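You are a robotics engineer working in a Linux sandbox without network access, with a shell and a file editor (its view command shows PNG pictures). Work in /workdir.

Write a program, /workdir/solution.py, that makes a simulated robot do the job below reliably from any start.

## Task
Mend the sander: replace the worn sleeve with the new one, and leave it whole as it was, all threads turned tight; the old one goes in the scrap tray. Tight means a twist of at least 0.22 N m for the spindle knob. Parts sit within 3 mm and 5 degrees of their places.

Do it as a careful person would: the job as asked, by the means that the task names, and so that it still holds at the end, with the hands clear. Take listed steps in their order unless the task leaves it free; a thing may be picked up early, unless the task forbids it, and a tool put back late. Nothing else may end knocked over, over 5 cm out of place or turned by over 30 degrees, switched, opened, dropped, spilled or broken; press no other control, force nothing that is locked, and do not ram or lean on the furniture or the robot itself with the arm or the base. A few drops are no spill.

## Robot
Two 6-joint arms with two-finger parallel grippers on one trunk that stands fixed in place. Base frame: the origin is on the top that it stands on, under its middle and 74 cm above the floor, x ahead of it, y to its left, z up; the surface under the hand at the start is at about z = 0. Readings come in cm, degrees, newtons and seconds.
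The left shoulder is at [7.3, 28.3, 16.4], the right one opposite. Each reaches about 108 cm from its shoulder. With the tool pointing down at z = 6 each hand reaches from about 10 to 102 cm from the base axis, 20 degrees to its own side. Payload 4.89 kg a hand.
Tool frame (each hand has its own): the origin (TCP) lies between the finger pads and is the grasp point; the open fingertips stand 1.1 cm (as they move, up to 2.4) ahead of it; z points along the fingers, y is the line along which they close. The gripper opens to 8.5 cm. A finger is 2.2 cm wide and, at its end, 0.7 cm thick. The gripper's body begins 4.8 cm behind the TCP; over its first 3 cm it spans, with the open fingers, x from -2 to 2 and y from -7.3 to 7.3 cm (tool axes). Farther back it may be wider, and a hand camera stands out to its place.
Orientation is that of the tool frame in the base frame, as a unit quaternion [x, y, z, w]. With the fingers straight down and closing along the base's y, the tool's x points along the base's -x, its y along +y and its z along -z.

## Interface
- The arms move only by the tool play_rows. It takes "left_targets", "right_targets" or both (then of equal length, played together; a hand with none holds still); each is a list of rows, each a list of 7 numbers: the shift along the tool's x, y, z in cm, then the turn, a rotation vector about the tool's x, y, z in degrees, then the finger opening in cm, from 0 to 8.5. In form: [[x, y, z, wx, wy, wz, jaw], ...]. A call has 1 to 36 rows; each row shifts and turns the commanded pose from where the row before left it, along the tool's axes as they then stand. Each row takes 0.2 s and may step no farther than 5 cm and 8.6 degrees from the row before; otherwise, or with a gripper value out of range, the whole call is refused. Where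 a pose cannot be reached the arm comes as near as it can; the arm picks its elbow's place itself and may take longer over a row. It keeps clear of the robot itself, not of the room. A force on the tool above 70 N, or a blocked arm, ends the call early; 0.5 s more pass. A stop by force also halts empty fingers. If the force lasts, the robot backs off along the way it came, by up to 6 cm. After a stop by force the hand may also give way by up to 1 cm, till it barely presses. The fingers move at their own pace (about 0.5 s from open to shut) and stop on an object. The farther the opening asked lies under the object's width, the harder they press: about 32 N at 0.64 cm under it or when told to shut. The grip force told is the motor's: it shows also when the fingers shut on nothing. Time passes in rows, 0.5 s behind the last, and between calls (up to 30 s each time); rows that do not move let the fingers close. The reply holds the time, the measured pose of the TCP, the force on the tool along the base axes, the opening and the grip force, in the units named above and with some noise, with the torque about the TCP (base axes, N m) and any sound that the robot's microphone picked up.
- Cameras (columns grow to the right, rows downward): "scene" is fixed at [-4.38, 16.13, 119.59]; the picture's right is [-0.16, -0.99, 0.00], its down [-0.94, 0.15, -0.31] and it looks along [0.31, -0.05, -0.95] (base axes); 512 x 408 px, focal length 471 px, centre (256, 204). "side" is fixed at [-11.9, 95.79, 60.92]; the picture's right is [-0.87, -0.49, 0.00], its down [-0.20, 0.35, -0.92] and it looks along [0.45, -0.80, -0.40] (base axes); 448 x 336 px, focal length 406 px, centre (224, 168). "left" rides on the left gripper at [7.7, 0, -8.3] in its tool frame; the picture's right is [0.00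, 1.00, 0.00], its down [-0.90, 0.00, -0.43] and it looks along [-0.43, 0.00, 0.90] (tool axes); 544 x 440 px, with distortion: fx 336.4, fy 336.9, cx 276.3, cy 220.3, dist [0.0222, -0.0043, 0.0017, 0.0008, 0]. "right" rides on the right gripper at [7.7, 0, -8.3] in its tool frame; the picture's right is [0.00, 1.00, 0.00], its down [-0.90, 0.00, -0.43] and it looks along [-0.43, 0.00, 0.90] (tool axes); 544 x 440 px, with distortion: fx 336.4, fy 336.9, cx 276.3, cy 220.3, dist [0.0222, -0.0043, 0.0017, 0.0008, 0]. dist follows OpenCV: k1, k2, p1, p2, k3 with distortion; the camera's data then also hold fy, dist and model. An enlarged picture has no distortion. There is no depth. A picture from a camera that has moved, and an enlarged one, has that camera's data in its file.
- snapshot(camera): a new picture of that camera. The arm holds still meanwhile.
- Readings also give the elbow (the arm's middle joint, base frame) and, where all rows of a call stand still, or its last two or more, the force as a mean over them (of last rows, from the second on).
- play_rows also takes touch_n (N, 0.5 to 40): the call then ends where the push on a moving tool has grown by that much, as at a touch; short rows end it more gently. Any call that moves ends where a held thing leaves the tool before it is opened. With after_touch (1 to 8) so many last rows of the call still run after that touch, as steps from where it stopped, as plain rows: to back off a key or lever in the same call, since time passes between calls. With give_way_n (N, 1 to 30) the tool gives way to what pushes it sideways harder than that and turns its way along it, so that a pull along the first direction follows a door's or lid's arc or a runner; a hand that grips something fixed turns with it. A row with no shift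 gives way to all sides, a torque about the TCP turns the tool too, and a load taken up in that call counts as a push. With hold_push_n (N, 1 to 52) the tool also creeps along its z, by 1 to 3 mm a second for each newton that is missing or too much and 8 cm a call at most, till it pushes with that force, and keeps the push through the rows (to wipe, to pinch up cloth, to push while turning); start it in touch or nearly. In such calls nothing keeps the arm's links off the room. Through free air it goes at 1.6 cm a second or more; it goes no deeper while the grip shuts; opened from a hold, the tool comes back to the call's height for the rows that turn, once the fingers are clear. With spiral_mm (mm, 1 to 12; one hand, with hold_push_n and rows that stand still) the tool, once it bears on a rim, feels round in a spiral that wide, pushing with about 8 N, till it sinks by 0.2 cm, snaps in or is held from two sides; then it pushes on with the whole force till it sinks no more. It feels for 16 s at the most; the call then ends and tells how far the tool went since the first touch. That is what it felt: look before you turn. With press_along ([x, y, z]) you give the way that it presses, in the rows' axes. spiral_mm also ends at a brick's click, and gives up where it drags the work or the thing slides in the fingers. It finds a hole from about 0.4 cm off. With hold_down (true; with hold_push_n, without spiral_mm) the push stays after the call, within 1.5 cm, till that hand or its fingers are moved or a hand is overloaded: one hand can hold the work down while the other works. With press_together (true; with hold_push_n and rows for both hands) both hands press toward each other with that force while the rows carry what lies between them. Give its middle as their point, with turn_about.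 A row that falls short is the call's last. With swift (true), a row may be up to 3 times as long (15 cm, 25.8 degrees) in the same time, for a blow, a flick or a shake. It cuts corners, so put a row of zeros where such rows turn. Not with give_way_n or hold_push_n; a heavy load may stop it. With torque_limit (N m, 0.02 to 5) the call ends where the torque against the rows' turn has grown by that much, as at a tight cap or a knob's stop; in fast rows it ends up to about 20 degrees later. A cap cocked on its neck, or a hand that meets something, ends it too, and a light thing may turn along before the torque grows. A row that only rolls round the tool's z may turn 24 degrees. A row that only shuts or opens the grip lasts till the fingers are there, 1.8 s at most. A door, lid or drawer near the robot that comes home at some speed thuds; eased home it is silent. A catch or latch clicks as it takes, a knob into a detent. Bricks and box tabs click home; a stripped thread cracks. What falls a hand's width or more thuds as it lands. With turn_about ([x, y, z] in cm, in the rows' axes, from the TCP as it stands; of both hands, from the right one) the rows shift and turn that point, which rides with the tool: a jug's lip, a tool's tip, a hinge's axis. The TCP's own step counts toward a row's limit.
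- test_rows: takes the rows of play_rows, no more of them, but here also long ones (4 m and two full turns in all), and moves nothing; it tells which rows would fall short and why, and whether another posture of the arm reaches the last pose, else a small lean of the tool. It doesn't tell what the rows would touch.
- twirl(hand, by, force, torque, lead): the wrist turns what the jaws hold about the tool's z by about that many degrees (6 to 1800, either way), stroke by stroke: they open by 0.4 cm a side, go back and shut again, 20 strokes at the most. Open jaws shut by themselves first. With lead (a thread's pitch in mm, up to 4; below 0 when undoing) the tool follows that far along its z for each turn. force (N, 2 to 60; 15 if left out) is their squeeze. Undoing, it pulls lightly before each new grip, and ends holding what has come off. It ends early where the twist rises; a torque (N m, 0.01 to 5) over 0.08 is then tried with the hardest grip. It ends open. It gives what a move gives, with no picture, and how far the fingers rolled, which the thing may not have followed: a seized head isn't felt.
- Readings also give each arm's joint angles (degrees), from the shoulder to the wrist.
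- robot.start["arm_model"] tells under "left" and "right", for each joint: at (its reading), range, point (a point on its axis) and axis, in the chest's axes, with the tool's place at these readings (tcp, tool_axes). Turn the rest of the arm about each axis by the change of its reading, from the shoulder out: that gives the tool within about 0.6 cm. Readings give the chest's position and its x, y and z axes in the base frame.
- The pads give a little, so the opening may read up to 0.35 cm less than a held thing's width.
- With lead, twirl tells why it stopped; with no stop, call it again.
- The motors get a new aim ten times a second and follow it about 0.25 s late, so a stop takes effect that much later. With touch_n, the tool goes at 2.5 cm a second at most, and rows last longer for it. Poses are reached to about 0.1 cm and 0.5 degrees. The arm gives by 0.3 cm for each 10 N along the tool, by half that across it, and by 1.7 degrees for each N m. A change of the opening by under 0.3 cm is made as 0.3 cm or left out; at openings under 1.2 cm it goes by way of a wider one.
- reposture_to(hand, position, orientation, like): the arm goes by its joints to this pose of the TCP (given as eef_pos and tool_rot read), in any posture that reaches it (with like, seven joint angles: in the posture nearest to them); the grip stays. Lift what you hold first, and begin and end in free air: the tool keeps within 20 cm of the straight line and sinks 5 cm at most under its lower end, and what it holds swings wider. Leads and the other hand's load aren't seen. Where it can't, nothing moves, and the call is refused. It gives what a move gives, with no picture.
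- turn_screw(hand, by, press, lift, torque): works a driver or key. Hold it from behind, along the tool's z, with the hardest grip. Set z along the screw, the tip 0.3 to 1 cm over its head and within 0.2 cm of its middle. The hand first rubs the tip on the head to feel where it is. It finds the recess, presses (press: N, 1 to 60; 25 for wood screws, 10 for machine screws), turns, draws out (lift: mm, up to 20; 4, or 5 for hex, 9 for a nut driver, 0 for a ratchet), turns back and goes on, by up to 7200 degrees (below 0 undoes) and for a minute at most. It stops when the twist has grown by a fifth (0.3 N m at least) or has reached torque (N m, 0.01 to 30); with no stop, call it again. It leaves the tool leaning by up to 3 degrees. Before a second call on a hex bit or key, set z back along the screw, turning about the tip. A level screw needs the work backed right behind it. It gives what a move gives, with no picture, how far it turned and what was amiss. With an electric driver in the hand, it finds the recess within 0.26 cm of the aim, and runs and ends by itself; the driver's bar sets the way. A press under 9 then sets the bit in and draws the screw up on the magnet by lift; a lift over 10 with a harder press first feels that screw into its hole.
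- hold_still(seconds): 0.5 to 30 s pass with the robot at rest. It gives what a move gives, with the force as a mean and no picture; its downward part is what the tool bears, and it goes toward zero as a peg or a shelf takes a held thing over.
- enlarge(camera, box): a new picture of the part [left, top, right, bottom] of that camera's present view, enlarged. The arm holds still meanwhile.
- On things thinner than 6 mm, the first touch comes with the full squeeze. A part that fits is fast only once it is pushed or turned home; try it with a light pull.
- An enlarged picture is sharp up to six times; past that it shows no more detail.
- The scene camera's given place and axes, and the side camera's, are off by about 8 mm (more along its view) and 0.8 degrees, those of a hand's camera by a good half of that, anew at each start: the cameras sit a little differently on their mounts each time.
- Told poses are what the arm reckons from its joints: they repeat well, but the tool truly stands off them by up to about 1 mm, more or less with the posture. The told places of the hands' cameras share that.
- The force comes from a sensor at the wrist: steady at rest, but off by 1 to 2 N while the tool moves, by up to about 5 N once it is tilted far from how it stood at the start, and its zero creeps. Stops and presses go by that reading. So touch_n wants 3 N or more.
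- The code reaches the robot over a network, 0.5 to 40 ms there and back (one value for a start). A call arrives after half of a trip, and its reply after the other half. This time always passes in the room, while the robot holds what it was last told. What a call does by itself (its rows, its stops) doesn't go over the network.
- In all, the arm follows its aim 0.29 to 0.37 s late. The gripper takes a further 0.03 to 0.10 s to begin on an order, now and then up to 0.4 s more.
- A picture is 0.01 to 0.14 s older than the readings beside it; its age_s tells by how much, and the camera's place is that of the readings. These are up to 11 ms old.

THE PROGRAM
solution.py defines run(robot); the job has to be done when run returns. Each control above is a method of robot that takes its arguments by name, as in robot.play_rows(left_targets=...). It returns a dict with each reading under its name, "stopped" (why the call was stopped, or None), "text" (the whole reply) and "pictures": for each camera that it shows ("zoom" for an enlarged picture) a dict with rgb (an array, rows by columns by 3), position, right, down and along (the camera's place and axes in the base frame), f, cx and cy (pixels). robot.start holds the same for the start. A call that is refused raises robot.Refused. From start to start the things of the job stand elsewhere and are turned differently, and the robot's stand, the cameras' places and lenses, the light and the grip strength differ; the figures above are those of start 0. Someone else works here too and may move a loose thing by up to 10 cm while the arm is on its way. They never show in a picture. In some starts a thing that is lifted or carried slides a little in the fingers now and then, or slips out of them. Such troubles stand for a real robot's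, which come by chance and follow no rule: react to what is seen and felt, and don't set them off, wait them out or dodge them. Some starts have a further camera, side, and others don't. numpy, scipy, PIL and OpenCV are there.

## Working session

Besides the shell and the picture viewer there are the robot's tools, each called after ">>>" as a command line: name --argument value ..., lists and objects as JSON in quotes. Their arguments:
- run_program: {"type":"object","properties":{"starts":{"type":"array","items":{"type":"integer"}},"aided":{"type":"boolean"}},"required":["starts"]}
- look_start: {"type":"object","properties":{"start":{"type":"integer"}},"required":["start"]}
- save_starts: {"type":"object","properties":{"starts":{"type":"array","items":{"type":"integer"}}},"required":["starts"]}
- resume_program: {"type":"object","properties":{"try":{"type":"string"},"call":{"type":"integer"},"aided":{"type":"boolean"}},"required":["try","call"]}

Start 0 reads:
t: 0.0
left_eef_pos: [45.95, 32.17, 47.0]
left_tool_rot: [0.0, 1.0, 0.0, 0.0]
left_force: [-0.2, 0.0, 0.0]
left_moment: [-0.01, -0.03, 0.01]
left_opening: 8.52
left_grasp_force: 0.1
left_joint angles: [-5.2, -10.9, 0.0, 81.4, 70.5, 90.0, -5.2]
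left_elbow: [-1.91, 40.61, 58.11]
right_eef_pos: [37.14, -11.38, 46.58]
right_tool_rot: [0.0, 1.0, 0.0, -0.001]
right_force: [0.2, 0.0, 0.2]
right_moment: [0.0, 0.03, 0.0]
right_opening: 8.52
right_grasp_force: 0.1
right_joint angles: [26.7, -7.6, 0.0, 79.3, 71.7, 90.0, 26.7]
right_elbow: [0.59, -43.9, 58.51]
chest position: [-0.0, 0.0, 16.41]
chest axes: [[1.0, -0.0004, 0.0], [0.0004, 1.0, 0.0], [0.0, 0.0, 1.0]]
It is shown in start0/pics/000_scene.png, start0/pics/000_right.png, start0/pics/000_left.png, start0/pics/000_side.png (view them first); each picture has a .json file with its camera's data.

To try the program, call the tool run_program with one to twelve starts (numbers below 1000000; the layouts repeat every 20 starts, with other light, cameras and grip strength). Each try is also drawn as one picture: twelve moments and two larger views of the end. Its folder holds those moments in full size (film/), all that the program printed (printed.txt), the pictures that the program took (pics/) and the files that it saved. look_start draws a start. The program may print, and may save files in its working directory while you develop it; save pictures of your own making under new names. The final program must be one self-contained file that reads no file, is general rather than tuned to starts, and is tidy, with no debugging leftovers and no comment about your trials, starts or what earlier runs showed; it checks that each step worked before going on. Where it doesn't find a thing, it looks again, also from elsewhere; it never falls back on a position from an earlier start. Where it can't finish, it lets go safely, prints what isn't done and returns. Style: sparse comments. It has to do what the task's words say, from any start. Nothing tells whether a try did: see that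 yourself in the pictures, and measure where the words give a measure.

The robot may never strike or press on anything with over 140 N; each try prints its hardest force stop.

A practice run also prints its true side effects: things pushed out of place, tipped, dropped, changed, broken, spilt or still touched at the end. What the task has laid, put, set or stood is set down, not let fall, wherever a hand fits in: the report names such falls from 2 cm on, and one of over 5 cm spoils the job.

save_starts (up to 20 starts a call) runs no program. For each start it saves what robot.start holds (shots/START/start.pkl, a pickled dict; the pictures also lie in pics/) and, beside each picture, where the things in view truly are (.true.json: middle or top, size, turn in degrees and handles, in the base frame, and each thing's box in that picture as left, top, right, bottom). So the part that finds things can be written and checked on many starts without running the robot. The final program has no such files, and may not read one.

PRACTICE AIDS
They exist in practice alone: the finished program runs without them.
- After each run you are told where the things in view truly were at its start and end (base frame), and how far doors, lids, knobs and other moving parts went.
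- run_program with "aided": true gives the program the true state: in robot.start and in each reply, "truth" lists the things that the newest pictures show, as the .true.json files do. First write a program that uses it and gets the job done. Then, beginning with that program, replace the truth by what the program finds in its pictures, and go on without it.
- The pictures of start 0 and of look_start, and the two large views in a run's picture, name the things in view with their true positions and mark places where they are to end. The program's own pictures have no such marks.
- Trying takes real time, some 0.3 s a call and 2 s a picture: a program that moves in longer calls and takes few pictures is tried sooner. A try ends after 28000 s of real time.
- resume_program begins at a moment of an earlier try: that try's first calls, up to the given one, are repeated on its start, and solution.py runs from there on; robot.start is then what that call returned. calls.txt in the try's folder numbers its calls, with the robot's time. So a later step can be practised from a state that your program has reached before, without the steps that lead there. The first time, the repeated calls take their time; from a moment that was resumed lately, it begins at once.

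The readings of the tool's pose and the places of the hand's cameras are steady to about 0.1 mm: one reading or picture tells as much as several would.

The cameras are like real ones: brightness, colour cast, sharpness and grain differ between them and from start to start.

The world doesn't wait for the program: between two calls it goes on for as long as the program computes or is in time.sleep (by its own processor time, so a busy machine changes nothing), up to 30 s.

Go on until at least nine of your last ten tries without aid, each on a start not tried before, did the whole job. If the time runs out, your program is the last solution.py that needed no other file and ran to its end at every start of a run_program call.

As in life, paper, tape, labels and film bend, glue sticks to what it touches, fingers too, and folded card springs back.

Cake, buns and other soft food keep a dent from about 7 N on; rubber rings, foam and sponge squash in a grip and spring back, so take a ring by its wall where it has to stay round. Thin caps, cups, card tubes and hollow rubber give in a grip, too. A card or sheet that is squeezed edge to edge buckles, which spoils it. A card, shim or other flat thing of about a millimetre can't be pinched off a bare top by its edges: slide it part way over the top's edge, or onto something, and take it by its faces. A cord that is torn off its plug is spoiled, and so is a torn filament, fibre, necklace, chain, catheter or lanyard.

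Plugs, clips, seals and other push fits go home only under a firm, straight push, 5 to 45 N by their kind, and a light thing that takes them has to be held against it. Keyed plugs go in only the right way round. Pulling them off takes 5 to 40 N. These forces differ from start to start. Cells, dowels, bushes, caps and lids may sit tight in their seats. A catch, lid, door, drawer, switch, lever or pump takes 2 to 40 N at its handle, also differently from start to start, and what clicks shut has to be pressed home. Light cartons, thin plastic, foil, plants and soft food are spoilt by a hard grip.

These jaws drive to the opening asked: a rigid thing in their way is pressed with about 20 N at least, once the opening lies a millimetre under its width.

```bash
cd /workdir; ls -laR . | head -50; for f in start0/pics/*.json; do echo $f; cat $f; echo; done; nproc; free -g; python3 --version
```

```text
.:
total 16
drwxr-xr-x  4 agent agent 4096 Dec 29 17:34 .
drwxr-xr-x 22 root  root  4096 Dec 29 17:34 ..
drwxr-xr-x  2 agent agent 4096 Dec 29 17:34 pics
drwxr-xr-x  3 agent agent 4096 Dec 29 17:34 start0

./pics:
total 8
drwxr-xr-x 2 agent agent 4096 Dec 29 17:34 .
drwxr-xr-x 4 agent agent 4096 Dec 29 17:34 ..

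./start0:
total 12
drwxr-xr-x 3 agent agent 4096 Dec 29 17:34 .
drwxr-xr-x 4 agent agent 4096 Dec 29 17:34 ..
drwxr-xr-x 2 agent agent 4096 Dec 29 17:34 pics

./start0/pics:
total 1104
drwxr-xr-x 2 agent agent   4096 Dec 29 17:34 .
drwxr-xr-x 3 agent agent   4096 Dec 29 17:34 ..
-rw-r--r-- 1 agent agent    269 Jan  1  1970 000_left.json
-rw-r--r-- 1 agent agent 314722 Jan  1  1970 000_left.png
-rw-r--r-- 1 agent agent    268 Jan  1  1970 000_right.json
-rw-r--r-- 1 agent agent 266970 Jan  1  1970 000_right.png
-rw-r--r-- 1 agent agent    194 Jan  1  1970 000_scene.json
-rw-r--r-- 1 agent agent 303152 Jan  1  1970 000_scene.png
-rw-r--r-- 1 agent agent    193 Jan  1  1970 000_side.json
-rw-r--r-- 1 agent agent 210266 Jan  1  1970 000_side.png
start0/pics/000_left.json
{"position": [38.26, 32.1, 55.25], "right": [-0.001, 1.0, -0.0004], "down": [0.9025, 0.0011, 0.4307], "along": [0.4307, 0.0001, -0.9025], "f": 336.4, "cx": 276.3, "cy": 220.3, "fy": 336.9, "dist": [0.0222, -0.0043, 0.0017, 0.0008, 0], "model": "radial", "age_s": 0.094}
start0/pics/000_right.json
{"position": [29.41, -11.39, 54.9], "right": [-0.0001, 1.0, -0.0001], "down": [0.9028, 0.0001, 0.43], "along": [0.43, -0.0002, -0.9028], "f": 336.4, "cx": 276.3, "cy": 220.3, "fy": 336.9, "dist": [0.0222, -0.0043, 0.0017, 0.0008, 0], "model": "radial", "age_s": 0.072}
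start0/pics/000_scene.json
{"position": [-4.38, 16.13, 119.59], "right": [-0.163, -0.9866, 0.0], "down": [-0.9366, 0.1547, -0.3142], "along": [0.31, -0.0512, -0.9493], "f": 471.0, "cx": 256.0, "cy": 204.0, "age_s": 0.063}
start0/pics/000_side.json
{"position": [-11.9, 95.79, 60.92], "right": [-0.872, -0.4896, 0.0], "down": [-0.1965, 0.35, -0.9159], "along": [0.4484, -0.7986, -0.4014], "f": 406.2, "cx": 224.0, "cy": 168.0, "age_s": 0.083}
2
               total        used        free      shared  buff/cache   available
Mem:               3           0           3           0           0           3
Swap:              0           0           0
Python 3.13.15
```

View /workdir/start0/pics/000_scene.png

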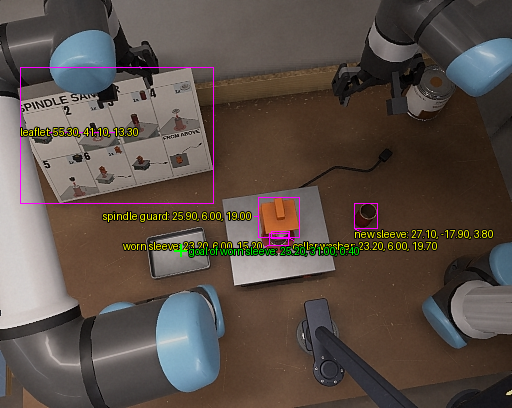

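View /workdir/start0/pics/000_right.png

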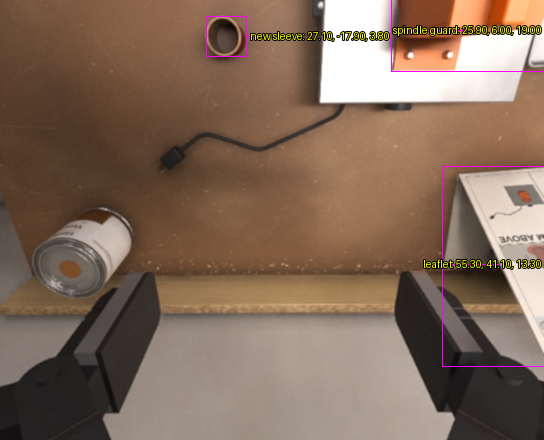

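View /workdir/start0/pics/000_left.png

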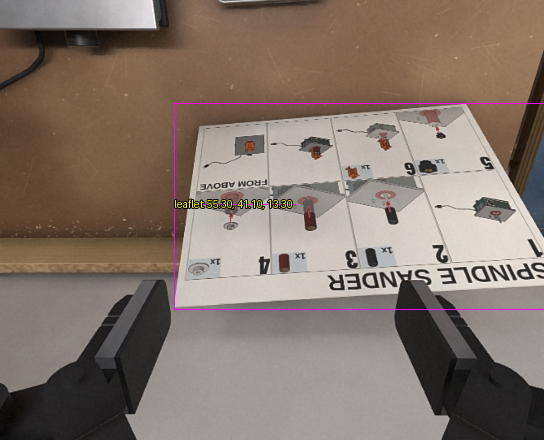

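View /workdir/start0/pics/000_side.png

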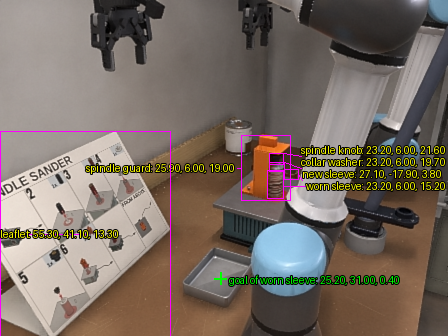

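>>> save_starts --starts '[0,1,2,3,4,5,6,7,8,9,10,11,12,13,14,15,16,17,18,19]'

```text
shots/0: start.pkl, pics/000_scene.true.json, pics/000_right.true.json, pics/000_left.true.json, pics/000_side.true.json
shots/1: start.pkl, pics/000_scene.true.json, pics/000_right.true.json, pics/000_left.true.json, pics/000_side.true.json
shots/2: start.pkl, pics/000_scene.true.json, pics/000_right.true.json, pics/000_left.true.json, pics/000_side.true.json
shots/3: start.pkl, pics/000_scene.true.json, pics/000_right.true.json, pics/000_left.true.json, pics/000_side.true.json
shots/4: start.pkl, pics/000_scene.true.json, pics/000_right.true.json, pics/000_left.true.json, pics/000_side.true.json
shots/5: start.pkl, pics/000_scene.true.json, pics/000_right.true.json, pics/000_left.true.json, pics/000_side.true.json
shots/6: start.pkl, pics/000_scene.true.json, pics/000_right.true.json, pics/000_left.true.json, pics/000_side.true.json
shots/7: start.pkl, pics/000_scene.true.json, pics/000_right.true.json, pics/000_left.true.json, pics/000_side.true.json
shots/8: start.pkl, pics/000_scene.true.json, pics/000_right.true.json, pics/000_left.true.json, pics/000_side.true.json
shots/9: start.pkl, pics/000_scene.true.json, pics/000_right.true.json, pics/000_left.true.json, pics/000_side.true.json
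shots/10: start.pkl, pics/000_scene.true.json, pics/000_right.true.json, pics/000_left.true.json, pics/000_side.true.json
shots/11: start.pkl, pics/000_scene.true.json, pics/000_right.true.json, pics/000_left.true.json, pics/000_side.true.json
shots/12: start.pkl, pics/000_scene.true.json, pics/000_right.true.json, pics/000_left.true.json, pics/000_side.true.json
shots/13: start.pkl, pics/000_scene.true.json, pics/000_right.true.json, pics/000_left.true.json, pics/000_side.true.json
shots/14: start.pkl, pics/000_scene.true.json, pics/000_right.true.json, pics/000_left.true.json, pics/000_side.true.json
shots/15: start.pkl, pics/000_scene.true.json, pics/000_right.true.json, pics/000_left.true.json, pics/000_side.true.json
shots/16: start.pkl, pics/000_scene.true.json, pics/000_right.true.json, pics/000_left.true.json, pics/000_side.true.json
shots/17: start.pkl, pics/000_scene.true.json, pics/000_right.true.json, pics/000_left.true.json, pics/000_side.true.json
shots/18: start.pkl, pics/000_scene.true.json, pics/000_right.true.json, pics/000_left.true.json, pics/000_side.true.json
shots/19: start.pkl, pics/000_scene.true.json, pics/000_right.true.json, pics/000_left.true.json, pics/000_side.true.json
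```

```bash
cd /workdir; ls -R shots/0; for f in shots/0/pics/*.true.json; do echo $f; cat $f; echo; done; python3 -c "
import pickle
d=pickle.load(open('shots/0/start.pkl','rb'))
for k,v in d.items():
    if k=='pictures':
        for c,p in v.items(): print(c,{a:(b if a!='rgb' else b.shape) for a,b in p.items()})
    else: print(k,repr(v))
"
```

```text
shots/0:
pics
start.pkl

shots/0/pics:
000_left.json
000_left.png
000_left.true.json
000_right.json
000_right.png
000_right.true.json
000_scene.json
000_scene.png
000_scene.true.json
000_side.json
000_side.png
000_side.true.json
shots/0/pics/000_left.true.json
{"time_s": 0.0, "things": [{"name": "new sleeve", "centre": [27.1, -17.9, 3.8], "size": [4.3, 4.3, 7.6], "yaw": -77.0, "tilt": 0, "foot_top_z": [0.0, 7.6]}, {"name": "collar washer", "centre": [23.2, 6.0, 19.7], "size": [4.6, 4.6, 1.4], "yaw": -90.0, "tilt": 0, "foot_top_z": [19.0, 20.4]}, {"name": "spindle guard", "centre": [25.9, 6.0, 19.0], "size": [7.2, 10.2, 15.6], "yaw": -90.0, "tilt": 0, "foot_top_z": [11.2, 26.8]}, {"name": "spindle knob", "centre": [23.2, 6.0, 21.6], "size": [3.4, 3.4, 2.4], "yaw": -90.0, "tilt": 0, "foot_top_z": [20.4, 22.8]}, {"name": "worn sleeve", "centre": [23.2, 6.0, 15.2], "size": [4.3, 4.3, 7.6], "yaw": -90.0, "tilt": 0, "foot_top_z": [11.4, 19.0]}, {"name": "scrap", "top": [25.2, 31.0, 0.4], "size": [14.4, 10.4], "yaw": -87.0}, {"name": "leaflet", "centre": [55.3, 41.1, 13.3], "size": [42.0, 19.3, 26.5], "yaw": -85.0, "tilt": 0, "foot_top_z": [0.0, 26.5], "box": [174, 103, 556, 309]}]}
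shots/0/pics/000_right.true.json
{"time_s": 0.0, "things": [{"name": "new sleeve", "centre": [27.1, -17.9, 3.8], "size": [4.3, 4.3, 7.6], "yaw": -77.0, "tilt": 0, "foot_top_z": [0.0, 7.6], "box": [206, 16, 246, 56]}, {"name": "collar washer", "centre": [23.2, 6.0, 19.7], "size": [4.6, 4.6, 1.4], "yaw": -90.0, "tilt": 0, "foot_top_z": [19.0, 20.4]}, {"name": "spindle guard", "centre": [25.9, 6.0, 19.0], "size": [7.2, 10.2, 15.6], "yaw": -90.0, "tilt": 0, "foot_top_z": [11.2, 26.8], "box": [391, -7, 551, 71]}, {"name": "spindle knob", "centre": [23.2, 6.0, 21.6], "size": [3.4, 3.4, 2.4], "yaw": -90.0, "tilt": 0, "foot_top_z": [20.4, 22.8]}, {"name": "worn sleeve", "centre": [23.2, 6.0, 15.2], "size": [4.3, 4.3, 7.6], "yaw": -90.0, "tilt": 0, "foot_top_z": [11.4, 19.0]}, {"name": "scrap", "top": [25.2, 31.0, 0.4], "size": [14.4, 10.4], "yaw": -87.0}, {"name": "leaflet", "centre": [55.3, 41.1, 13.3], "size": [42.0, 19.3, 26.5], "yaw": -85.0, "tilt": 0, "foot_top_z": [0.0, 26.5], "box": [442, 166, 557, 366]}]}
shots/0/pics/000_scene.true.json
{"time_s": 0.0, "things": [{"name": "new sleeve", "centre": [27.1, -17.9, 3.8], "size": [4.3, 4.3, 7.6], "yaw": -77.0, "tilt": 0, "foot_top_z": [0.0, 7.6], "box": [354, 203, 377, 228]}, {"name": "collar washer", "centre": [23.2, 6.0, 19.7], "size": [4.6, 4.6, 1.4], "yaw": -90.0, "tilt": 0, "foot_top_z": [19.0, 20.4], "box": [271, 231, 289, 238]}, {"name": "spindle guard", "centre": [25.9, 6.0, 19.0], "size": [7.2, 10.2, 15.6], "yaw": -90.0, "tilt": 0, "foot_top_z": [11.2, 26.8], "box": [258, 197, 299, 237]}, {"name": "spindle knob", "centre": [23.2, 6.0, 21.6], "size": [3.4, 3.4, 2.4], "yaw": -90.0, "tilt": 0, "foot_top_z": [20.4, 22.8]}, {"name": "worn sleeve", "centre": [23.2, 6.0, 15.2], "size": [4.3, 4.3, 7.6], "yaw": -90.0, "tilt":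 0, "foot_top_z": [11.4, 19.0], "box": [269, 233, 288, 245]}, {"name": "scrap", "top": [25.2, 31.0, 0.4], "size": [14.4, 10.4], "yaw": -87.0}, {"name": "leaflet", "centre": [55.3, 41.1, 13.3], "size": [42.0, 19.3, 26.5], "yaw": -85.0, "tilt": 0, "foot_top_z": [0.0, 26.5], "box": [20, 67, 213, 203]}]}
shots/0/pics/000_side.true.json
{"time_s": 0.0, "things": [{"name": "new sleeve", "centre": [27.1, -17.9, 3.8], "size": [4.3, 4.3, 7.6], "yaw": -77.0, "tilt": 0, "foot_top_z": [0.0, 7.6], "box": [284, 169, 298, 179]}, {"name": "collar washer", "centre": [23.2, 6.0, 19.7], "size": [4.6, 4.6, 1.4], "yaw": -90.0, "tilt": 0, "foot_top_z": [19.0, 20.4], "box": [269, 162, 284, 171]}, {"name": "spindle guard", "centre": [25.9, 6.0, 19.0], "size": [7.2, 10.2, 15.6], "yaw": -90.0, "tilt": 0, "foot_top_z": [11.2, 26.8], "box": [241, 135, 290, 200]}, {"name": "spindle knob", "centre": [23.2, 6.0, 21.6], "size": [3.4, 3.4, 2.4], "yaw": -90.0, "tilt": 0, "foot_top_z": [20.4, 22.8], "box": [269, 153, 283, 164]}, {"name": "worn sleeve", "centre": [23.2, 6.0, 15.2], "size": [4.3, 4.3, 7.6], "yaw": -90.0, "tilt": 0, "foot_top_z": [11.4, 19.0], "box": [267, 170, 283, 198]}, {"name": "scrap", "top": [25.2, 31.0, 0.4], "size": [14.4, 10.4], "yaw": -87.0}, {"name": "leaflet", "centre": [55.3, 41.1, 13.3], "size": [42.0, 19.3, 26.5], "yaw": -85.0, "tilt": 0, "foot_top_z": [0.0, 26.5], "box": [0, 131, 170, 336]}]}
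stopped None
text 't: 0.0\nleft_eef_pos: [45.95, 32.17, 47.0]\nleft_tool_rot: [0.0, 1.0, 0.0, 0.0]\nleft_force: [-0.2, 0.0, 0.0]\nleft_moment: [-0.01, -0.03, 0.01]\nleft_opening: 8.52\nleft_grasp_force: 0.1\nleft_joint angles: [-5.2, -10.9, 0.0, 81.4, 70.5, 90.0, -5.2]\nleft_elbow: [-1.91, 40.61, 58.11]\nright_eef_pos: [37.14, -11.38, 46.58]\nright_tool_rot: [0.0, 1.0, 0.0, -0.001]\nright_force: [0.2, 0.0, 0.2]\nright_moment: [0.0, 0.03, 0.0]\nright_opening: 8.52\nright_grasp_force: 0.1\nright_joint angles: [26.7, -7.6, 0.0, 79.3, 71.7, 90.0, 26.7]\nright_elbow: [0.59, -43.9, 58.51]\nchest position: [-0.0, 0.0, 16.41]\nchest axes: [[1.0, -0.0004, 0.0], [0.0004, 1.0, 0.0], [0.0, 0.0, 1.0]]'
t 0.0
left_eef_pos [45.95, 32.17, 47.0]
left_tool_rot [0.0, 1.0, 0.0, 0.0]
left_force [-0.2, 0.0, 0.0]
left_moment [-0.01, -0.03, 0.01]
left_opening 8.52
left_grasp_force 0.1
left_joint angles [-5.2, -10.9, 0.0, 81.4, 70.5, 90.0, -5.2]
left_elbow [-1.91, 40.61, 58.11]
right_eef_pos [37.14, -11.38, 46.58]
right_tool_rot [0.0, 1.0, 0.0, -0.001]
right_force [0.2, 0.0, 0.2]
right_moment [0.0, 0.03, 0.0]
right_opening 8.52
right_grasp_force 0.1
right_joint angles [26.7, -7.6, 0.0, 79.3, 71.7, 90.0, 26.7]
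right_elbow [0.59, -43.9, 58.51]
chest position [-0.0, 0.0, 16.41]
chest axes [[1.0, -0.0004, 0.0], [0.0004, 1.0, 0.0], [0.0, 0.0, 1.0]]
scene {'position': array([ -4.38,  16.13, 119.59]), 'right': array([-0.163 , -0.9866,  0.    ]), 'down': array([-0.9366,  0.1547, -0.3142]), 'along': array([ 0.31  , -0.0512, -0.9493]), 'f': 471.0, 'cx': 256.0, 'cy': 204.0, 'age_s': 0.063, 'rgb': (408, 512, 3)}
right {'position': array([ 29.41, -11.39,  54.9 ]), 'right': array([-1.e-04,  1.e+00, -1.e-04]), 'down': array([9.028e-01, 1.000e-04, 4.300e-01]), 'along': array([ 4.300e-01, -2.000e-04, -9.028e-01]), 'f': 336.4, 'cx': 276.3, 'cy': 220.3, 'fy': 336.9, 'dist': array([ 0.0222, -0.0043,  0.0017,  0.0008,  0.    ]), 'model': 'radial', 'age_s': 0.072, 'rgb': (440, 544, 3)}
left {'position': array([38.26, 32.1 , 55.25]), 'right': array([-1.e-03,  1.e+00, -4.e-04]), 'down': array([0.9025, 0.0011, 0.4307]), 'along': array([ 4.307e-01,  1.000e-04, -9.025e-01]), 'f': 336.4, 'cx': 276.3, 'cy': 220.3, 'fy': 336.9, 'dist': array([ 0.0222, -0.0043,  0.0017,  0.0008,  0.    ]), 'model': 'radial', 'age_s': 0.094, 'rgb': (440, 544, 3)}
side {'position': array([-11.9 ,  95.79,  60.92]), 'right': array([-0.872 , -0.4896,  0.    ]), 'down': array([-0.1965,  0.35  , -0.9159]), 'along': array([ 0.4484, -0.7986, -0.4014]), 'f': 406.2, 'cx': 224.0, 'cy': 168.0, 'age_s': 0.083, 'rgb': (336, 448, 3)}
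arm_model {'left': {'at': [-5.23, -10.93, 0.01, 81.41, 70.46, 89.97, -5.18], 'range': [[-170.0, 170.0], [-95.0, 112.0], [0.0, 0.0], [2.0, 164.0], [-66.0, 273.0], [-170.0, 170.0], [-175.0, 175.0]], 'point': [[6.0, 42.0, 0.0], [7.26, 28.26, 0.0], [7.26, 28.26, 0.0], [-1.96, 40.57, 41.73], [34.83, 43.94, 54.83], [35.99, 31.29, 54.83], [45.94, 32.2, 44.83]], 'axis': [[0.0, 0.0, -1.0], [-0.0912, 0.9958, 0.0], [0.0, 0.0, 0.0], [-0.0912, 0.9958, 0.0], [0.0912, -0.9958, 0.0], [0.9958, 0.0912, -0.0004], [0.0003, 0.0006, 1.0]], 'slides': [False, False, False, False, False, False, False], 'tcp': [45.94, 32.19, 30.62], 'tool_axes': [[-1.0, -0.001, 0.0003], [-0.001, 1.0, -0.0006], [-0.0003, -0.0006, -1.0]]}, 'right': {'at': [26.66, -7.6, 0.0, 79.34, 71.67, 90.0, 26.66], 'range': [[-170.0, 170.0], [-95.0, 112.0], [0.0, 0.0], [2.0, 164.0], [-66.0, 273.0], [-170.0, 170.0], [-175.0, 175.0]], 'point': [[6.0, -42.0, 0.0], [-0.19, -29.67, 0.0], [-0.19, -29.67, 0.0], [0.67, -43.9, 42.13], [33.93, -27.19, 54.41], [28.23, -15.84, 54.41], [37.16, -11.36, 44.4]], 'axis': [[0.0, 0.0, 1.0], [-0.4488, 0.8937, 0.0], [0.0, 0.0, 0.0], [-0.4488, 0.8937, 0.0], [0.4488, -0.8937, 0.0], [-0.8937, -0.4488, 0.0013], [-0.0012, -0.0005, -1.0]], 'slides': [False, False, False, False, False, False, False], 'tcp': [37.14, -11.37, 30.19], 'tool_axes': [[-1.0, 0.0, 0.0012], [0.0, 1.0, -0.0005], [-0.0012, -0.0005, -1.0]]}}
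```

```bash
cd /workdir; cat > tab.py <<'E'
import json,pickle,glob
for s in range(20):
    d=pickle.load(open(f'shots/{s}/start.pkl','rb'))
    T=json.load(open(f'shots/{s}/pics/000_scene.true.json'))['things']
    print('==',s,[k for k in d if isinstance(d[k],dict) and 'rgb' in d[k]],d['left_eef_pos'],d['right_eef_pos'],d['chest position'],d['scene']['position'],d['scene']['f'],d['left']['f'])
    for t in T:
        print('   ',t['name'],t.get('centre',t.get('top')),t['size'],t['yaw'],t.get('foot_top_z'))
E
python3 tab.py
python3 -c "
import pickle,numpy as np
from PIL import Image
for cam in ['scene']:
  for part in range(2):
    ims=[pickle.load(open(f'shots/{s}/start.pkl','rb'))[cam]['rgb'] for s in range(part*10,part*10+10)]
    ims+= [np.zeros_like(ims[0])]*2
    print([i.shape for i in ims])
    Image.fromarray(np.vstack([np.hstack(ims[r*4:r*4+4]) for r in range(3)])).save(f'pics/m_{cam}_{part}.png')
"
```

```text
Traceback (most recent call last):
  File "/workdir/tab.py", line 5, in <module>
    print('==',s,[k for k in d if isinstance(d[k],dict) and 'rgb' in d[k]],d['left_eef_pos'],d['right_eef_pos'],d['chest position'],d['scene']['position'],d['scene']['f'],d['left']['f'])
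                                                                                                                                    ~^^^^^^^^^
KeyError: 'scene'
Traceback (most recent call last):
  File "<string>", line 6, in <module>
    ims=[pickle.load(open(f'shots/{s}/start.pkl','rb'))[cam]['rgb'] for s in range(part*10,part*10+10)]
         ~~~~~~~~~~~~~~~~~~~~~~~~~~~~~~~~~~~~~~~~~~~~~~^^^^^
KeyError: 'scene'
```

```bash
cd /workdir; cat > tab.py <<'E'
import json,pickle,glob
for s in range(20):
    d=pickle.load(open(f'shots/{s}/start.pkl','rb'))
    T=json.load(open(f'shots/{s}/pics/000_scene.true.json'))['things']
    P=d['pictures']
    print('==',s,list(P),d['left_eef_pos'],d['right_eef_pos'],d['chest position'],P['scene']['position'],P['scene']['f'],P['left']['f'],d['arm_model']['left']['point'][0])
    for t in T:
        print('   ',t['name'],t.get('centre',t.get('top')),t['size'],t['yaw'],t.get('foot_top_z'))
E
python3 tab.py
python3 -c "
import pickle,numpy as np
from PIL import Image
for cam in ['scene']:
  for part in range(2):
    ims=[pickle.load(open(f'shots/{s}/start.pkl','rb'))['pictures'][cam]['rgb'] for s in range(part*10,part*10+10)]
    ims+= [np.zeros_like(ims[0])]*2
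    print([i.shape for i in ims])
    Image.fromarray(np.vstack([np.hstack(ims[r*4:r*4+4]) for r in range(3)])).save(f'pics/m_{cam}_{part}.png')
"
```

```text
== 0 ['scene', 'right', 'left', 'side'] [45.95, 32.17, 47.0] [37.14, -11.38, 46.58] [-0.0, 0.0, 16.41] [ -4.38  16.13 119.59] 471.0 336.4 [6.0, 42.0, 0.0]
    new sleeve [27.1, -17.9, 3.8] [4.3, 4.3, 7.6] -77.0 [0.0, 7.6]
    collar washer [23.2, 6.0, 19.7] [4.6, 4.6, 1.4] -90.0 [19.0, 20.4]
    spindle guard [25.9, 6.0, 19.0] [7.2, 10.2, 15.6] -90.0 [11.2, 26.8]
    spindle knob [23.2, 6.0, 21.6] [3.4, 3.4, 2.4] -90.0 [20.4, 22.8]
    worn sleeve [23.2, 6.0, 15.2] [4.3, 4.3, 7.6] -90.0 [11.4, 19.0]
    scrap [25.2, 31.0, 0.4] [14.4, 10.4] -87.0 None
    leaflet [55.3, 41.1, 13.3] [42.0, 19.3, 26.5] -85.0 [0.0, 26.5]
== 1 ['scene', 'right', 'left', 'side'] [45.5, 13.48, 40.5] [41.57, -22.86, 46.99] [-0.01, -0.01, 16.41] [-14.92  -0.27 151.53] 560.5 336.4 [6.0, 42.0, 0.0]
    new sleeve [38.7, -21.4, 3.8] [4.3, 4.3, 7.6] -102.0 [0.0, 7.6]
    collar washer [28.2, -4.0, 19.7] [4.6, 4.6, 1.4] -90.0 [19.0, 20.4]
    spindle guard [30.9, -4.0, 19.0] [7.2, 10.2, 15.6] -90.0 [11.2, 26.8]
    worn sleeve [28.2, -4.0, 15.2] [4.3, 4.3, 7.6] -90.0 [11.4, 19.0]
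    scrap [30.2, 21.0, 0.4] [14.4, 10.4] -87.0 None
    leaflet [52.5, 33.8, 13.3] [42.0, 19.3, 26.5] -97.0 [0.0, 26.5]
    scrap tray [30.2, 21.0, 1.5] [15.0, 11.0, 3.0] -87.0 [0.0, 3.0]
== 2 ['scene', 'right', 'left', 'side'] [51.3, 33.03, 45.01] [37.98, -8.17, 44.53] [0.01, -0.0, 16.39] [ -8.76 -40.49 102.26] 469.8 336.4 [6.0, 42.0, 0.0]
    new sleeve [19.3, -21.0, 3.8] [4.3, 4.3, 7.6] 95.0 [0.0, 7.6]
    collar washer [23.2, 6.0, 19.7] [4.6, 4.6, 1.4] -90.0 [19.0, 20.4]
    spindle guard [25.9, 6.0, 19.0] [7.2, 10.2, 15.6] -90.0 [11.2, 26.8]
    spindle knob [23.2, 6.0, 21.6] [3.4, 3.4, 2.4] -90.0 [20.4, 22.8]
    worn sleeve [23.2, 6.0, 15.2] [4.3, 4.3, 7.6] -90.0 [11.4, 19.0]
    scrap [25.2, 31.0, 0.4] [14.4, 10.4] -87.0 None
    leaflet [53.8, 45.9, 13.3] [42.0, 19.3, 26.5] -88.0 [0.0, 26.5]
== 3 ['scene', 'right', 'left', 'side'] [38.2, 6.91, 41.87] [39.79, -25.96, 49.86] [-0.02, -0.01, 16.41] [-15.99  22.32 147.84] 560.5 336.4 [6.0, 42.0, 0.0]
    new sleeve [40.6, -38.6, 3.8] [4.3, 4.3, 7.6] -49.0 [0.0, 7.6]
    collar washer [33.2, -4.0, 19.7] [4.6, 4.6, 1.4] -90.0 [19.0, 20.4]
    spindle guard [35.9, -4.0, 19.0] [7.2, 10.2, 15.6] -90.0 [11.2, 26.8]
    spindle knob [33.2, -4.0, 21.6] [3.4, 3.4, 2.4] -90.0 [20.4, 22.8]
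    worn sleeve [33.2, -4.0, 15.2] [4.3, 4.3, 7.6] -90.0 [11.4, 19.0]
    scrap [35.2, 21.0, 0.4] [14.4, 10.4] -87.0 None
    scrap tray [35.2, 21.0, 1.5] [15.0, 11.0, 3.0] -87.0 [0.0, 3.0]
== 4 ['scene', 'right', 'left', 'side'] [43.82, 35.02, 46.24] [46.94, -7.25, 45.18] [-0.01, -0.0, 16.42] [  1.44   9.36 115.99] 560.5 336.4 [6.0, 42.0, 0.0]
    new sleeve [42.9, -13.5, 3.8] [4.3, 4.3, 7.6] 4.0 [0.0, 7.6]
    collar washer [33.2, 11.0, 19.7] [4.6, 4.6, 1.4] -90.0 [19.0, 20.4]
    spindle guard [35.9, 11.0, 19.0] [7.2, 10.2, 15.6] -90.0 [11.2, 26.8]
    spindle knob [33.2, 11.0, 21.6] [3.4, 3.4, 2.4] -90.0 [20.4, 22.8]
    worn sleeve [33.2, 11.0, 15.2] [4.3, 4.3, 7.6] -90.0 [11.4, 19.0]
    scrap [35.2, 36.0, 0.4] [14.4, 10.4] -87.0 None
    leaflet [64.4, 37.5, 13.3] [42.0, 19.3, 26.5] -94.0 [0.0, 26.5]
== 5 ['scene', 'right', 'left', 'side'] [47.37, -2.44, 38.41] [44.81, -42.98, 42.29] [-0.01, -0.01, 16.41] [-11.51  79.68  74.38] 560.5 336.4 [6.0, 42.0, 0.0]
    new sleeve [38.8, -45.2, 3.8] [4.3, 4.3, 7.6] -10.0 [0.0, 7.6]
    collar washer [28.2, -9.0, 19.7] [4.6, 4.6, 1.4] -90.0 [19.0, 20.4]
    spindle guard [30.9, -9.0, 19.0] [7.2, 10.2, 15.6] -90.0 [11.2, 26.8]
    spindle knob [28.2, -9.0, 21.6] [3.4, 3.4, 2.4] -90.0 [20.4, 22.8]
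    worn sleeve [28.2, -9.0, 15.2] [4.3, 4.3, 7.6] -90.0 [11.4, 19.0]
    scrap [30.2, 16.0, 0.4] [14.4, 10.4] -87.0 None
    wood stain tin [63.7, -58.0, 5.9] [10.8, 10.8, 11.8] -54.0 [0.0, 11.8]
== 6 ['scene', 'right', 'left', 'side'] [36.67, 12.85, 46.88] [41.5, -23.07, 46.38] [0.0, 0.01, 16.41] [  7.85   4.47 115.97] 545.3 336.4 [6.0, 42.0, 0.0]
    new sleeve [43.3, -22.9, 3.8] [4.3, 4.3, 7.6] -113.0 [0.0, 7.6]
    collar washer [33.2, -4.0, 19.7] [4.6, 4.6, 1.4] -90.0 [19.0, 20.4]
    spindle guard [35.9, -4.0, 19.0] [7.2, 10.2, 15.6] -90.0 [11.2, 26.8]
    spindle knob [33.2, -4.0, 21.6] [3.4, 3.4, 2.4] -90.0 [20.4, 22.8]
    worn sleeve [33.2, -4.0, 15.2] [4.3, 4.3, 7.6] -90.0 [11.4, 19.0]
    scrap [35.2, 21.0, 0.4] [14.4, 10.4] -87.0 None
== 7 ['scene', 'right', 'left', 'side'] [49.1, 27.15, 40.64] [44.3, -17.1, 42.01] [-0.01, 0.01, 16.41] [ -4.8   11.26 114.49] 475.5 336.4 [6.0, 42.0, 0.0]
    new sleeve [28.6, -15.8, 3.8] [4.3, 4.3, 7.6] 172.0 [0.0, 7.6]
    collar washer [33.2, 1.0, 19.7] [4.6, 4.6, 1.4] -90.0 [19.0, 20.4]
    spindle guard [35.9, 1.0, 19.0] [7.2, 10.2, 15.6] -90.0 [11.2, 26.8]
    spindle knob [33.2, 1.0, 21.6] [3.4, 3.4, 2.4] -90.0 [20.4, 22.8]
    worn sleeve [33.2, 1.0, 15.2] [4.3, 4.3, 7.6] -90.0 [11.4, 19.0]
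    scrap [35.2, 26.0, 0.4] [14.4, 10.4] -87.0 None
    leaflet [62.1, 36.8, 13.3] [42.0, 19.3, 26.5] -75.0 [0.0, 26.5]
    scrap tray [35.2, 26.0, 1.5] [15.0, 11.0, 3.0] -87.0 [0.0, 3.0]
== 8 ['scene', 'right', 'left', 'side'] [42.34, 21.56, 46.83] [49.67, -26.17, 42.98] [0.01, -0.0, 16.41] [ -3.43  -4.32 113.71] 517.1 336.4 [6.0, 42.0, 0.0]
    new sleeve [29.9, -18.4, 3.8] [4.3, 4.3, 7.6] -45.0 [0.0, 7.6]
    collar washer [23.2, 1.0, 19.7] [4.6, 4.6, 1.4] -90.0 [19.0, 20.4]
    spindle guard [25.9, 1.0, 19.0] [7.2, 10.2, 15.6] -90.0 [11.2, 26.8]
    spindle knob [23.2, 1.0, 21.6] [3.4, 3.4, 2.4] -90.0 [20.4, 22.8]
    worn sleeve [23.2, 1.0, 15.2] [4.3, 4.3, 7.6] -90.0 [11.4, 19.0]
    scrap [25.2, 26.0, 0.4] [14.4, 10.4] -87.0 None
    leaflet [51.3, 30.4, 13.3] [42.0, 19.3, 26.5] -80.0 [0.0, 26.5]
    wood stain tin [58.7, -48.0, 5.9] [10.8, 10.8, 11.8] -54.0 [0.0, 11.8]
== 9 ['scene', 'right', 'left', 'side'] [37.91, 8.82, 43.16] [48.79, -27.68, 41.24] [0.0, 0.02, 16.4] [-11.15  15.2  114.95] 490.2 336.4 [6.0, 42.0, 0.0]
    new sleeve [14.5, -22.1, 3.8] [4.3, 4.3, 7.6] 126.0 [0.0, 7.6]
    collar washer [23.2, -4.0, 19.7] [4.6, 4.6, 1.4] -90.0 [19.0, 20.4]
    spindle guard [25.9, -4.0, 19.0] [7.2, 10.2, 15.6] -90.0 [11.2, 26.8]
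    spindle knob [23.2, -4.0, 21.6] [3.4, 3.4, 2.4] -90.0 [20.4, 22.8]
    worn sleeve [23.2, -4.0, 15.2] [4.3, 4.3, 7.6] -90.0 [11.4, 19.0]
    scrap [25.2, 21.0, 0.4] [14.4, 10.4] -87.0 None
    leaflet [46.4, 27.5, 13.3] [42.0, 19.3, 26.5] -92.0 [0.0, 26.5]
    wood stain tin [58.7, -53.0, 5.9] [10.8, 10.8, 11.8] -54.0 [0.0, 11.8]
== 10 ['scene', 'right', 'left', 'side'] [38.11, 7.45, 45.21] [46.97, -30.67, 43.73] [-0.01, 0.0, 16.41] [ -2.68  -9.76 116.8 ] 499.9 336.4 [6.0, 42.0, 0.0]
    new sleeve [39.1, -28.4, 3.8] [4.3, 4.3, 7.6] 163.0 [0.0, 7.6]
    collar washer [28.2, -4.0, 19.7] [4.6, 4.6, 1.4] -90.0 [19.0, 20.4]
    spindle guard [30.9, -4.0, 19.0] [7.2, 10.2, 15.6] -90.0 [11.2, 26.8]
    spindle knob [28.2, -4.0, 21.6] [3.4, 3.4, 2.4] -90.0 [20.4, 22.8]
    worn sleeve [28.2, -4.0, 15.2] [4.3, 4.3, 7.6] -90.0 [11.4, 19.0]
    scrap [30.2, 21.0, 0.4] [14.4, 10.4] -87.0 None
== 11 ['scene', 'right', 'left', 'side'] [38.14, 7.25, 48.03] [44.92, -33.58, 46.5] [-0.01, -0.01, 16.39] [-9.26  1.38 83.57] 200.0 336.4 [6.0, 42.0, 0.0]
    new sleeve [30.1, -21.1, 3.8] [4.3, 4.3, 7.6] -37.0 [0.0, 7.6]
    collar washer [23.2, -4.0, 19.7] [4.6, 4.6, 1.4] -90.0 [19.0, 20.4]
    spindle guard [25.9, -4.0, 19.0] [7.2, 10.2, 15.6] -90.0 [11.2, 26.8]
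    spindle knob [23.2, -4.0, 21.6] [3.4, 3.4, 2.4] -90.0 [20.4, 22.8]
    worn sleeve [23.2, -4.0, 15.2] [4.3, 4.3, 7.6] -90.0 [11.4, 19.0]
    scrap [25.2, 21.0, 0.4] [14.4, 10.4] -87.0 None
== 12 ['scene', 'right', 'left', 'side'] [42.05, 22.02, 48.64] [36.38, -13.61, 47.68] [0.0, 0.02, 16.41] [-8.58 89.04 61.75] 472.8 336.4 [6.0, 42.0, 0.0]
    new sleeve [17.7, -19.1, 3.8] [4.3, 4.3, 7.6] -76.0 [0.0, 7.6]
    collar washer [23.2, 1.0, 19.7] [4.6, 4.6, 1.4] -90.0 [19.0, 20.4]
    spindle guard [25.9, 1.0, 19.0] [7.2, 10.2, 15.6] -90.0 [11.2, 26.8]
    spindle knob [23.2, 1.0, 21.6] [3.4, 3.4, 2.4] -90.0 [20.4, 22.8]
    worn sleeve [23.2, 1.0, 15.2] [4.3, 4.3, 7.6] -90.0 [11.4, 19.0]
    scrap [25.2, 26.0, 0.4] [14.4, 10.4] -87.0 None
    leaflet [47.6, 35.9, 13.3] [42.0, 19.3, 26.5] -81.0 [0.0, 26.5]
== 13 ['scene', 'right', 'left', 'side'] [41.62, 22.87, 45.96] [37.75, -9.12, 49.25] [-0.0, -0.0, 16.38] [ -3.23   4.46 120.62] 517.2 336.4 [6.0, 42.0, 0.0]
    new sleeve [19.8, -20.7, 3.8] [4.3, 4.3, 7.6] -130.0 [0.0, 7.6]
    collar washer [28.2, 6.0, 19.7] [4.6, 4.6, 1.4] -90.0 [19.0, 20.4]
    spindle guard [30.9, 6.0, 19.0] [7.2, 10.2, 15.6] -90.0 [11.2, 26.8]
    spindle knob [28.2, 6.0, 21.6] [3.4, 3.4, 2.4] -90.0 [20.4, 22.8]
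    worn sleeve [28.2, 6.0, 15.2] [4.3, 4.3, 7.6] -90.0 [11.4, 19.0]
    scrap [30.2, 31.0, 0.4] [14.4, 10.4] -87.0 None
== 14 ['scene', 'right', 'left', 'side'] [37.37, 10.47, 46.89] [33.16, -20.11, 51.19] [0.0, 0.01, 16.4] [ -8.55   4.16 117.74] 476.4 336.4 [6.0, 42.0, 0.0]
    new sleeve [19.2, -14.2, 3.8] [4.3, 4.3, 7.6] 52.0 [0.0, 7.6]
    collar washer [33.2, -4.0, 19.7] [4.6, 4.6, 1.4] -90.0 [19.0, 20.4]
    spindle guard [35.9, -4.0, 19.0] [7.2, 10.2, 15.6] -90.0 [11.2, 26.8]
    spindle knob [33.2, -4.0, 21.6] [3.4, 3.4, 2.4] -90.0 [20.4, 22.8]
    worn sleeve [33.2, -4.0, 15.2] [4.3, 4.3, 7.6] -90.0 [11.4, 19.0]
    scrap [35.2, 21.0, 0.4] [14.4, 10.4] -87.0 None
== 15 ['scene', 'right', 'left', 'side'] [49.04, 27.34, 43.62] [46.19, -10.99, 41.58] [-0.01, -0.0, 16.41] [-9.74  2.23 83.36] 209.4 336.4 [6.0, 42.0, 0.0]
    new sleeve [27.2, -11.9, 3.8] [4.3, 4.3, 7.6] 53.0 [0.0, 7.6]
    collar washer [23.2, 6.0, 19.7] [4.6, 4.6, 1.4] -90.0 [19.0, 20.4]
    spindle guard [25.9, 6.0, 19.0] [7.2, 10.2, 15.6] -90.0 [11.2, 26.8]
    worn sleeve [23.2, 6.0, 15.2] [4.3, 4.3, 7.6] -90.0 [11.4, 19.0]
    scrap [25.2, 31.0, 0.4] [14.4, 10.4] -87.0 None
    leaflet [44.1, 43.1, 13.3] [42.0, 19.3, 26.5] -85.0 [0.0, 26.5]
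== 16 ['scene', 'right', 'left', 'side'] [49.72, 26.07, 44.3] [38.17, -7.09, 44.96] [0.0, -0.01, 16.39] [ -3.24   1.   116.54] 524.0 336.4 [6.0, 42.0, 0.0]
    new sleeve [33.7, -15.1, 3.8] [4.3, 4.3, 7.6] 127.0 [0.0, 7.6]
    collar washer [28.2, 6.0, 19.7] [4.6, 4.6, 1.4] -90.0 [19.0, 20.4]
    spindle guard [30.9, 6.0, 19.0] [7.2, 10.2, 15.6] -90.0 [11.2, 26.8]
    spindle knob [28.2, 6.0, 21.6] [3.4, 3.4, 2.4] -90.0 [20.4, 22.8]
    worn sleeve [28.2, 6.0, 15.2] [4.3, 4.3, 7.6] -90.0 [11.4, 19.0]
    scrap [30.2, 31.0, 0.4] [14.4, 10.4] -87.0 None
    leaflet [57.5, 44.8, 13.3] [42.0, 19.3, 26.5] -77.0 [0.0, 26.5]
== 17 ['scene', 'right', 'left', 'side'] [46.1, 31.95, 41.86] [46.55, -9.44, 38.41] [0.01, 0.01, 16.41] [-21.63  39.18 148.05] 560.5 336.4 [6.0, 42.0, 0.0]
    new sleeve [29.3, -18.2, 3.8] [4.3, 4.3, 7.6] 18.0 [0.0, 7.6]
    collar washer [28.2, 11.0, 19.7] [4.6, 4.6, 1.4] -90.0 [19.0, 20.4]
    spindle guard [30.9, 11.0, 19.0] [7.2, 10.2, 15.6] -90.0 [11.2, 26.8]
    spindle knob [28.2, 11.0, 21.6] [3.4, 3.4, 2.4] -90.0 [20.4, 22.8]
    worn sleeve [28.2, 11.0, 15.2] [4.3, 4.3, 7.6] -90.0 [11.4, 19.0]
    scrap [30.2, 36.0, 0.4] [14.4, 10.4] -87.0 None
    leaflet [55.3, 45.3, 13.3] [42.0, 19.3, 26.5] -106.0 [0.0, 26.5]
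    scrap tray [30.2, 36.0, 1.5] [15.0, 11.0, 3.0] -87.0 [0.0, 3.0]
== 18 ['scene', 'right', 'left', 'side'] [47.3, 30.21, 44.21] [37.93, -8.41, 48.15] [-0.0, 0.01, 16.41] [  5.16   1.04 117.13] 479.8 336.4 [6.0, 42.0, 0.0]
    new sleeve [28.6, -13.4, 3.8] [4.3, 4.3, 7.6] 141.0 [0.0, 7.6]
    collar washer [33.2, 11.0, 19.7] [4.6, 4.6, 1.4] -90.0 [19.0, 20.4]
    spindle guard [35.9, 11.0, 19.0] [7.2, 10.2, 15.6] -90.0 [11.2, 26.8]
    spindle knob [33.2, 11.0, 21.6] [3.4, 3.4, 2.4] -90.0 [20.4, 22.8]
    worn sleeve [33.2, 11.0, 15.2] [4.3, 4.3, 7.6] -90.0 [11.4, 19.0]
    scrap [35.2, 36.0, 0.4] [14.4, 10.4] -87.0 None
    leaflet [63.9, 39.9, 13.3] [42.0, 19.3, 26.5] -85.0 [0.0, 26.5]
== 19 ['scene', 'right', 'left', 'side'] [39.59, 26.1, 49.59] [37.7, -9.31, 50.45] [-0.0, 0.01, 16.42] [  2.32  20.39 116.59] 507.7 336.4 [6.0, 42.0, 0.0]
    new sleeve [34.7, -13.7, 3.8] [4.3, 4.3, 7.6] -101.0 [0.0, 7.6]
    collar washer [28.2, 6.0, 19.7] [4.6, 4.6, 1.4] -90.0 [19.0, 20.4]
    spindle guard [30.9, 6.0, 19.0] [7.2, 10.2, 15.6] -90.0 [11.2, 26.8]
    spindle knob [28.2, 6.0, 21.6] [3.4, 3.4, 2.4] -90.0 [20.4, 22.8]
    worn sleeve [28.2, 6.0, 15.2] [4.3, 4.3, 7.6] -90.0 [11.4, 19.0]
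    scrap [30.2, 31.0, 0.4] [14.4, 10.4] -87.0 None
[(408, 512, 3), (408, 512, 3), (408, 512, 3), (408, 512, 3), (408, 512, 3), (408, 512, 3), (408, 512, 3), (408, 512, 3), (408, 512, 3), (408, 512, 3), (408, 512, 3), (408, 512, 3)]
[(408, 512, 3), (408, 512, 3), (408, 512, 3), (408, 512, 3), (408, 512, 3), (408, 512, 3), (408, 512, 3), (408, 512, 3), (408, 512, 3), (408, 512, 3), (408, 512, 3), (408, 512, 3)]
```

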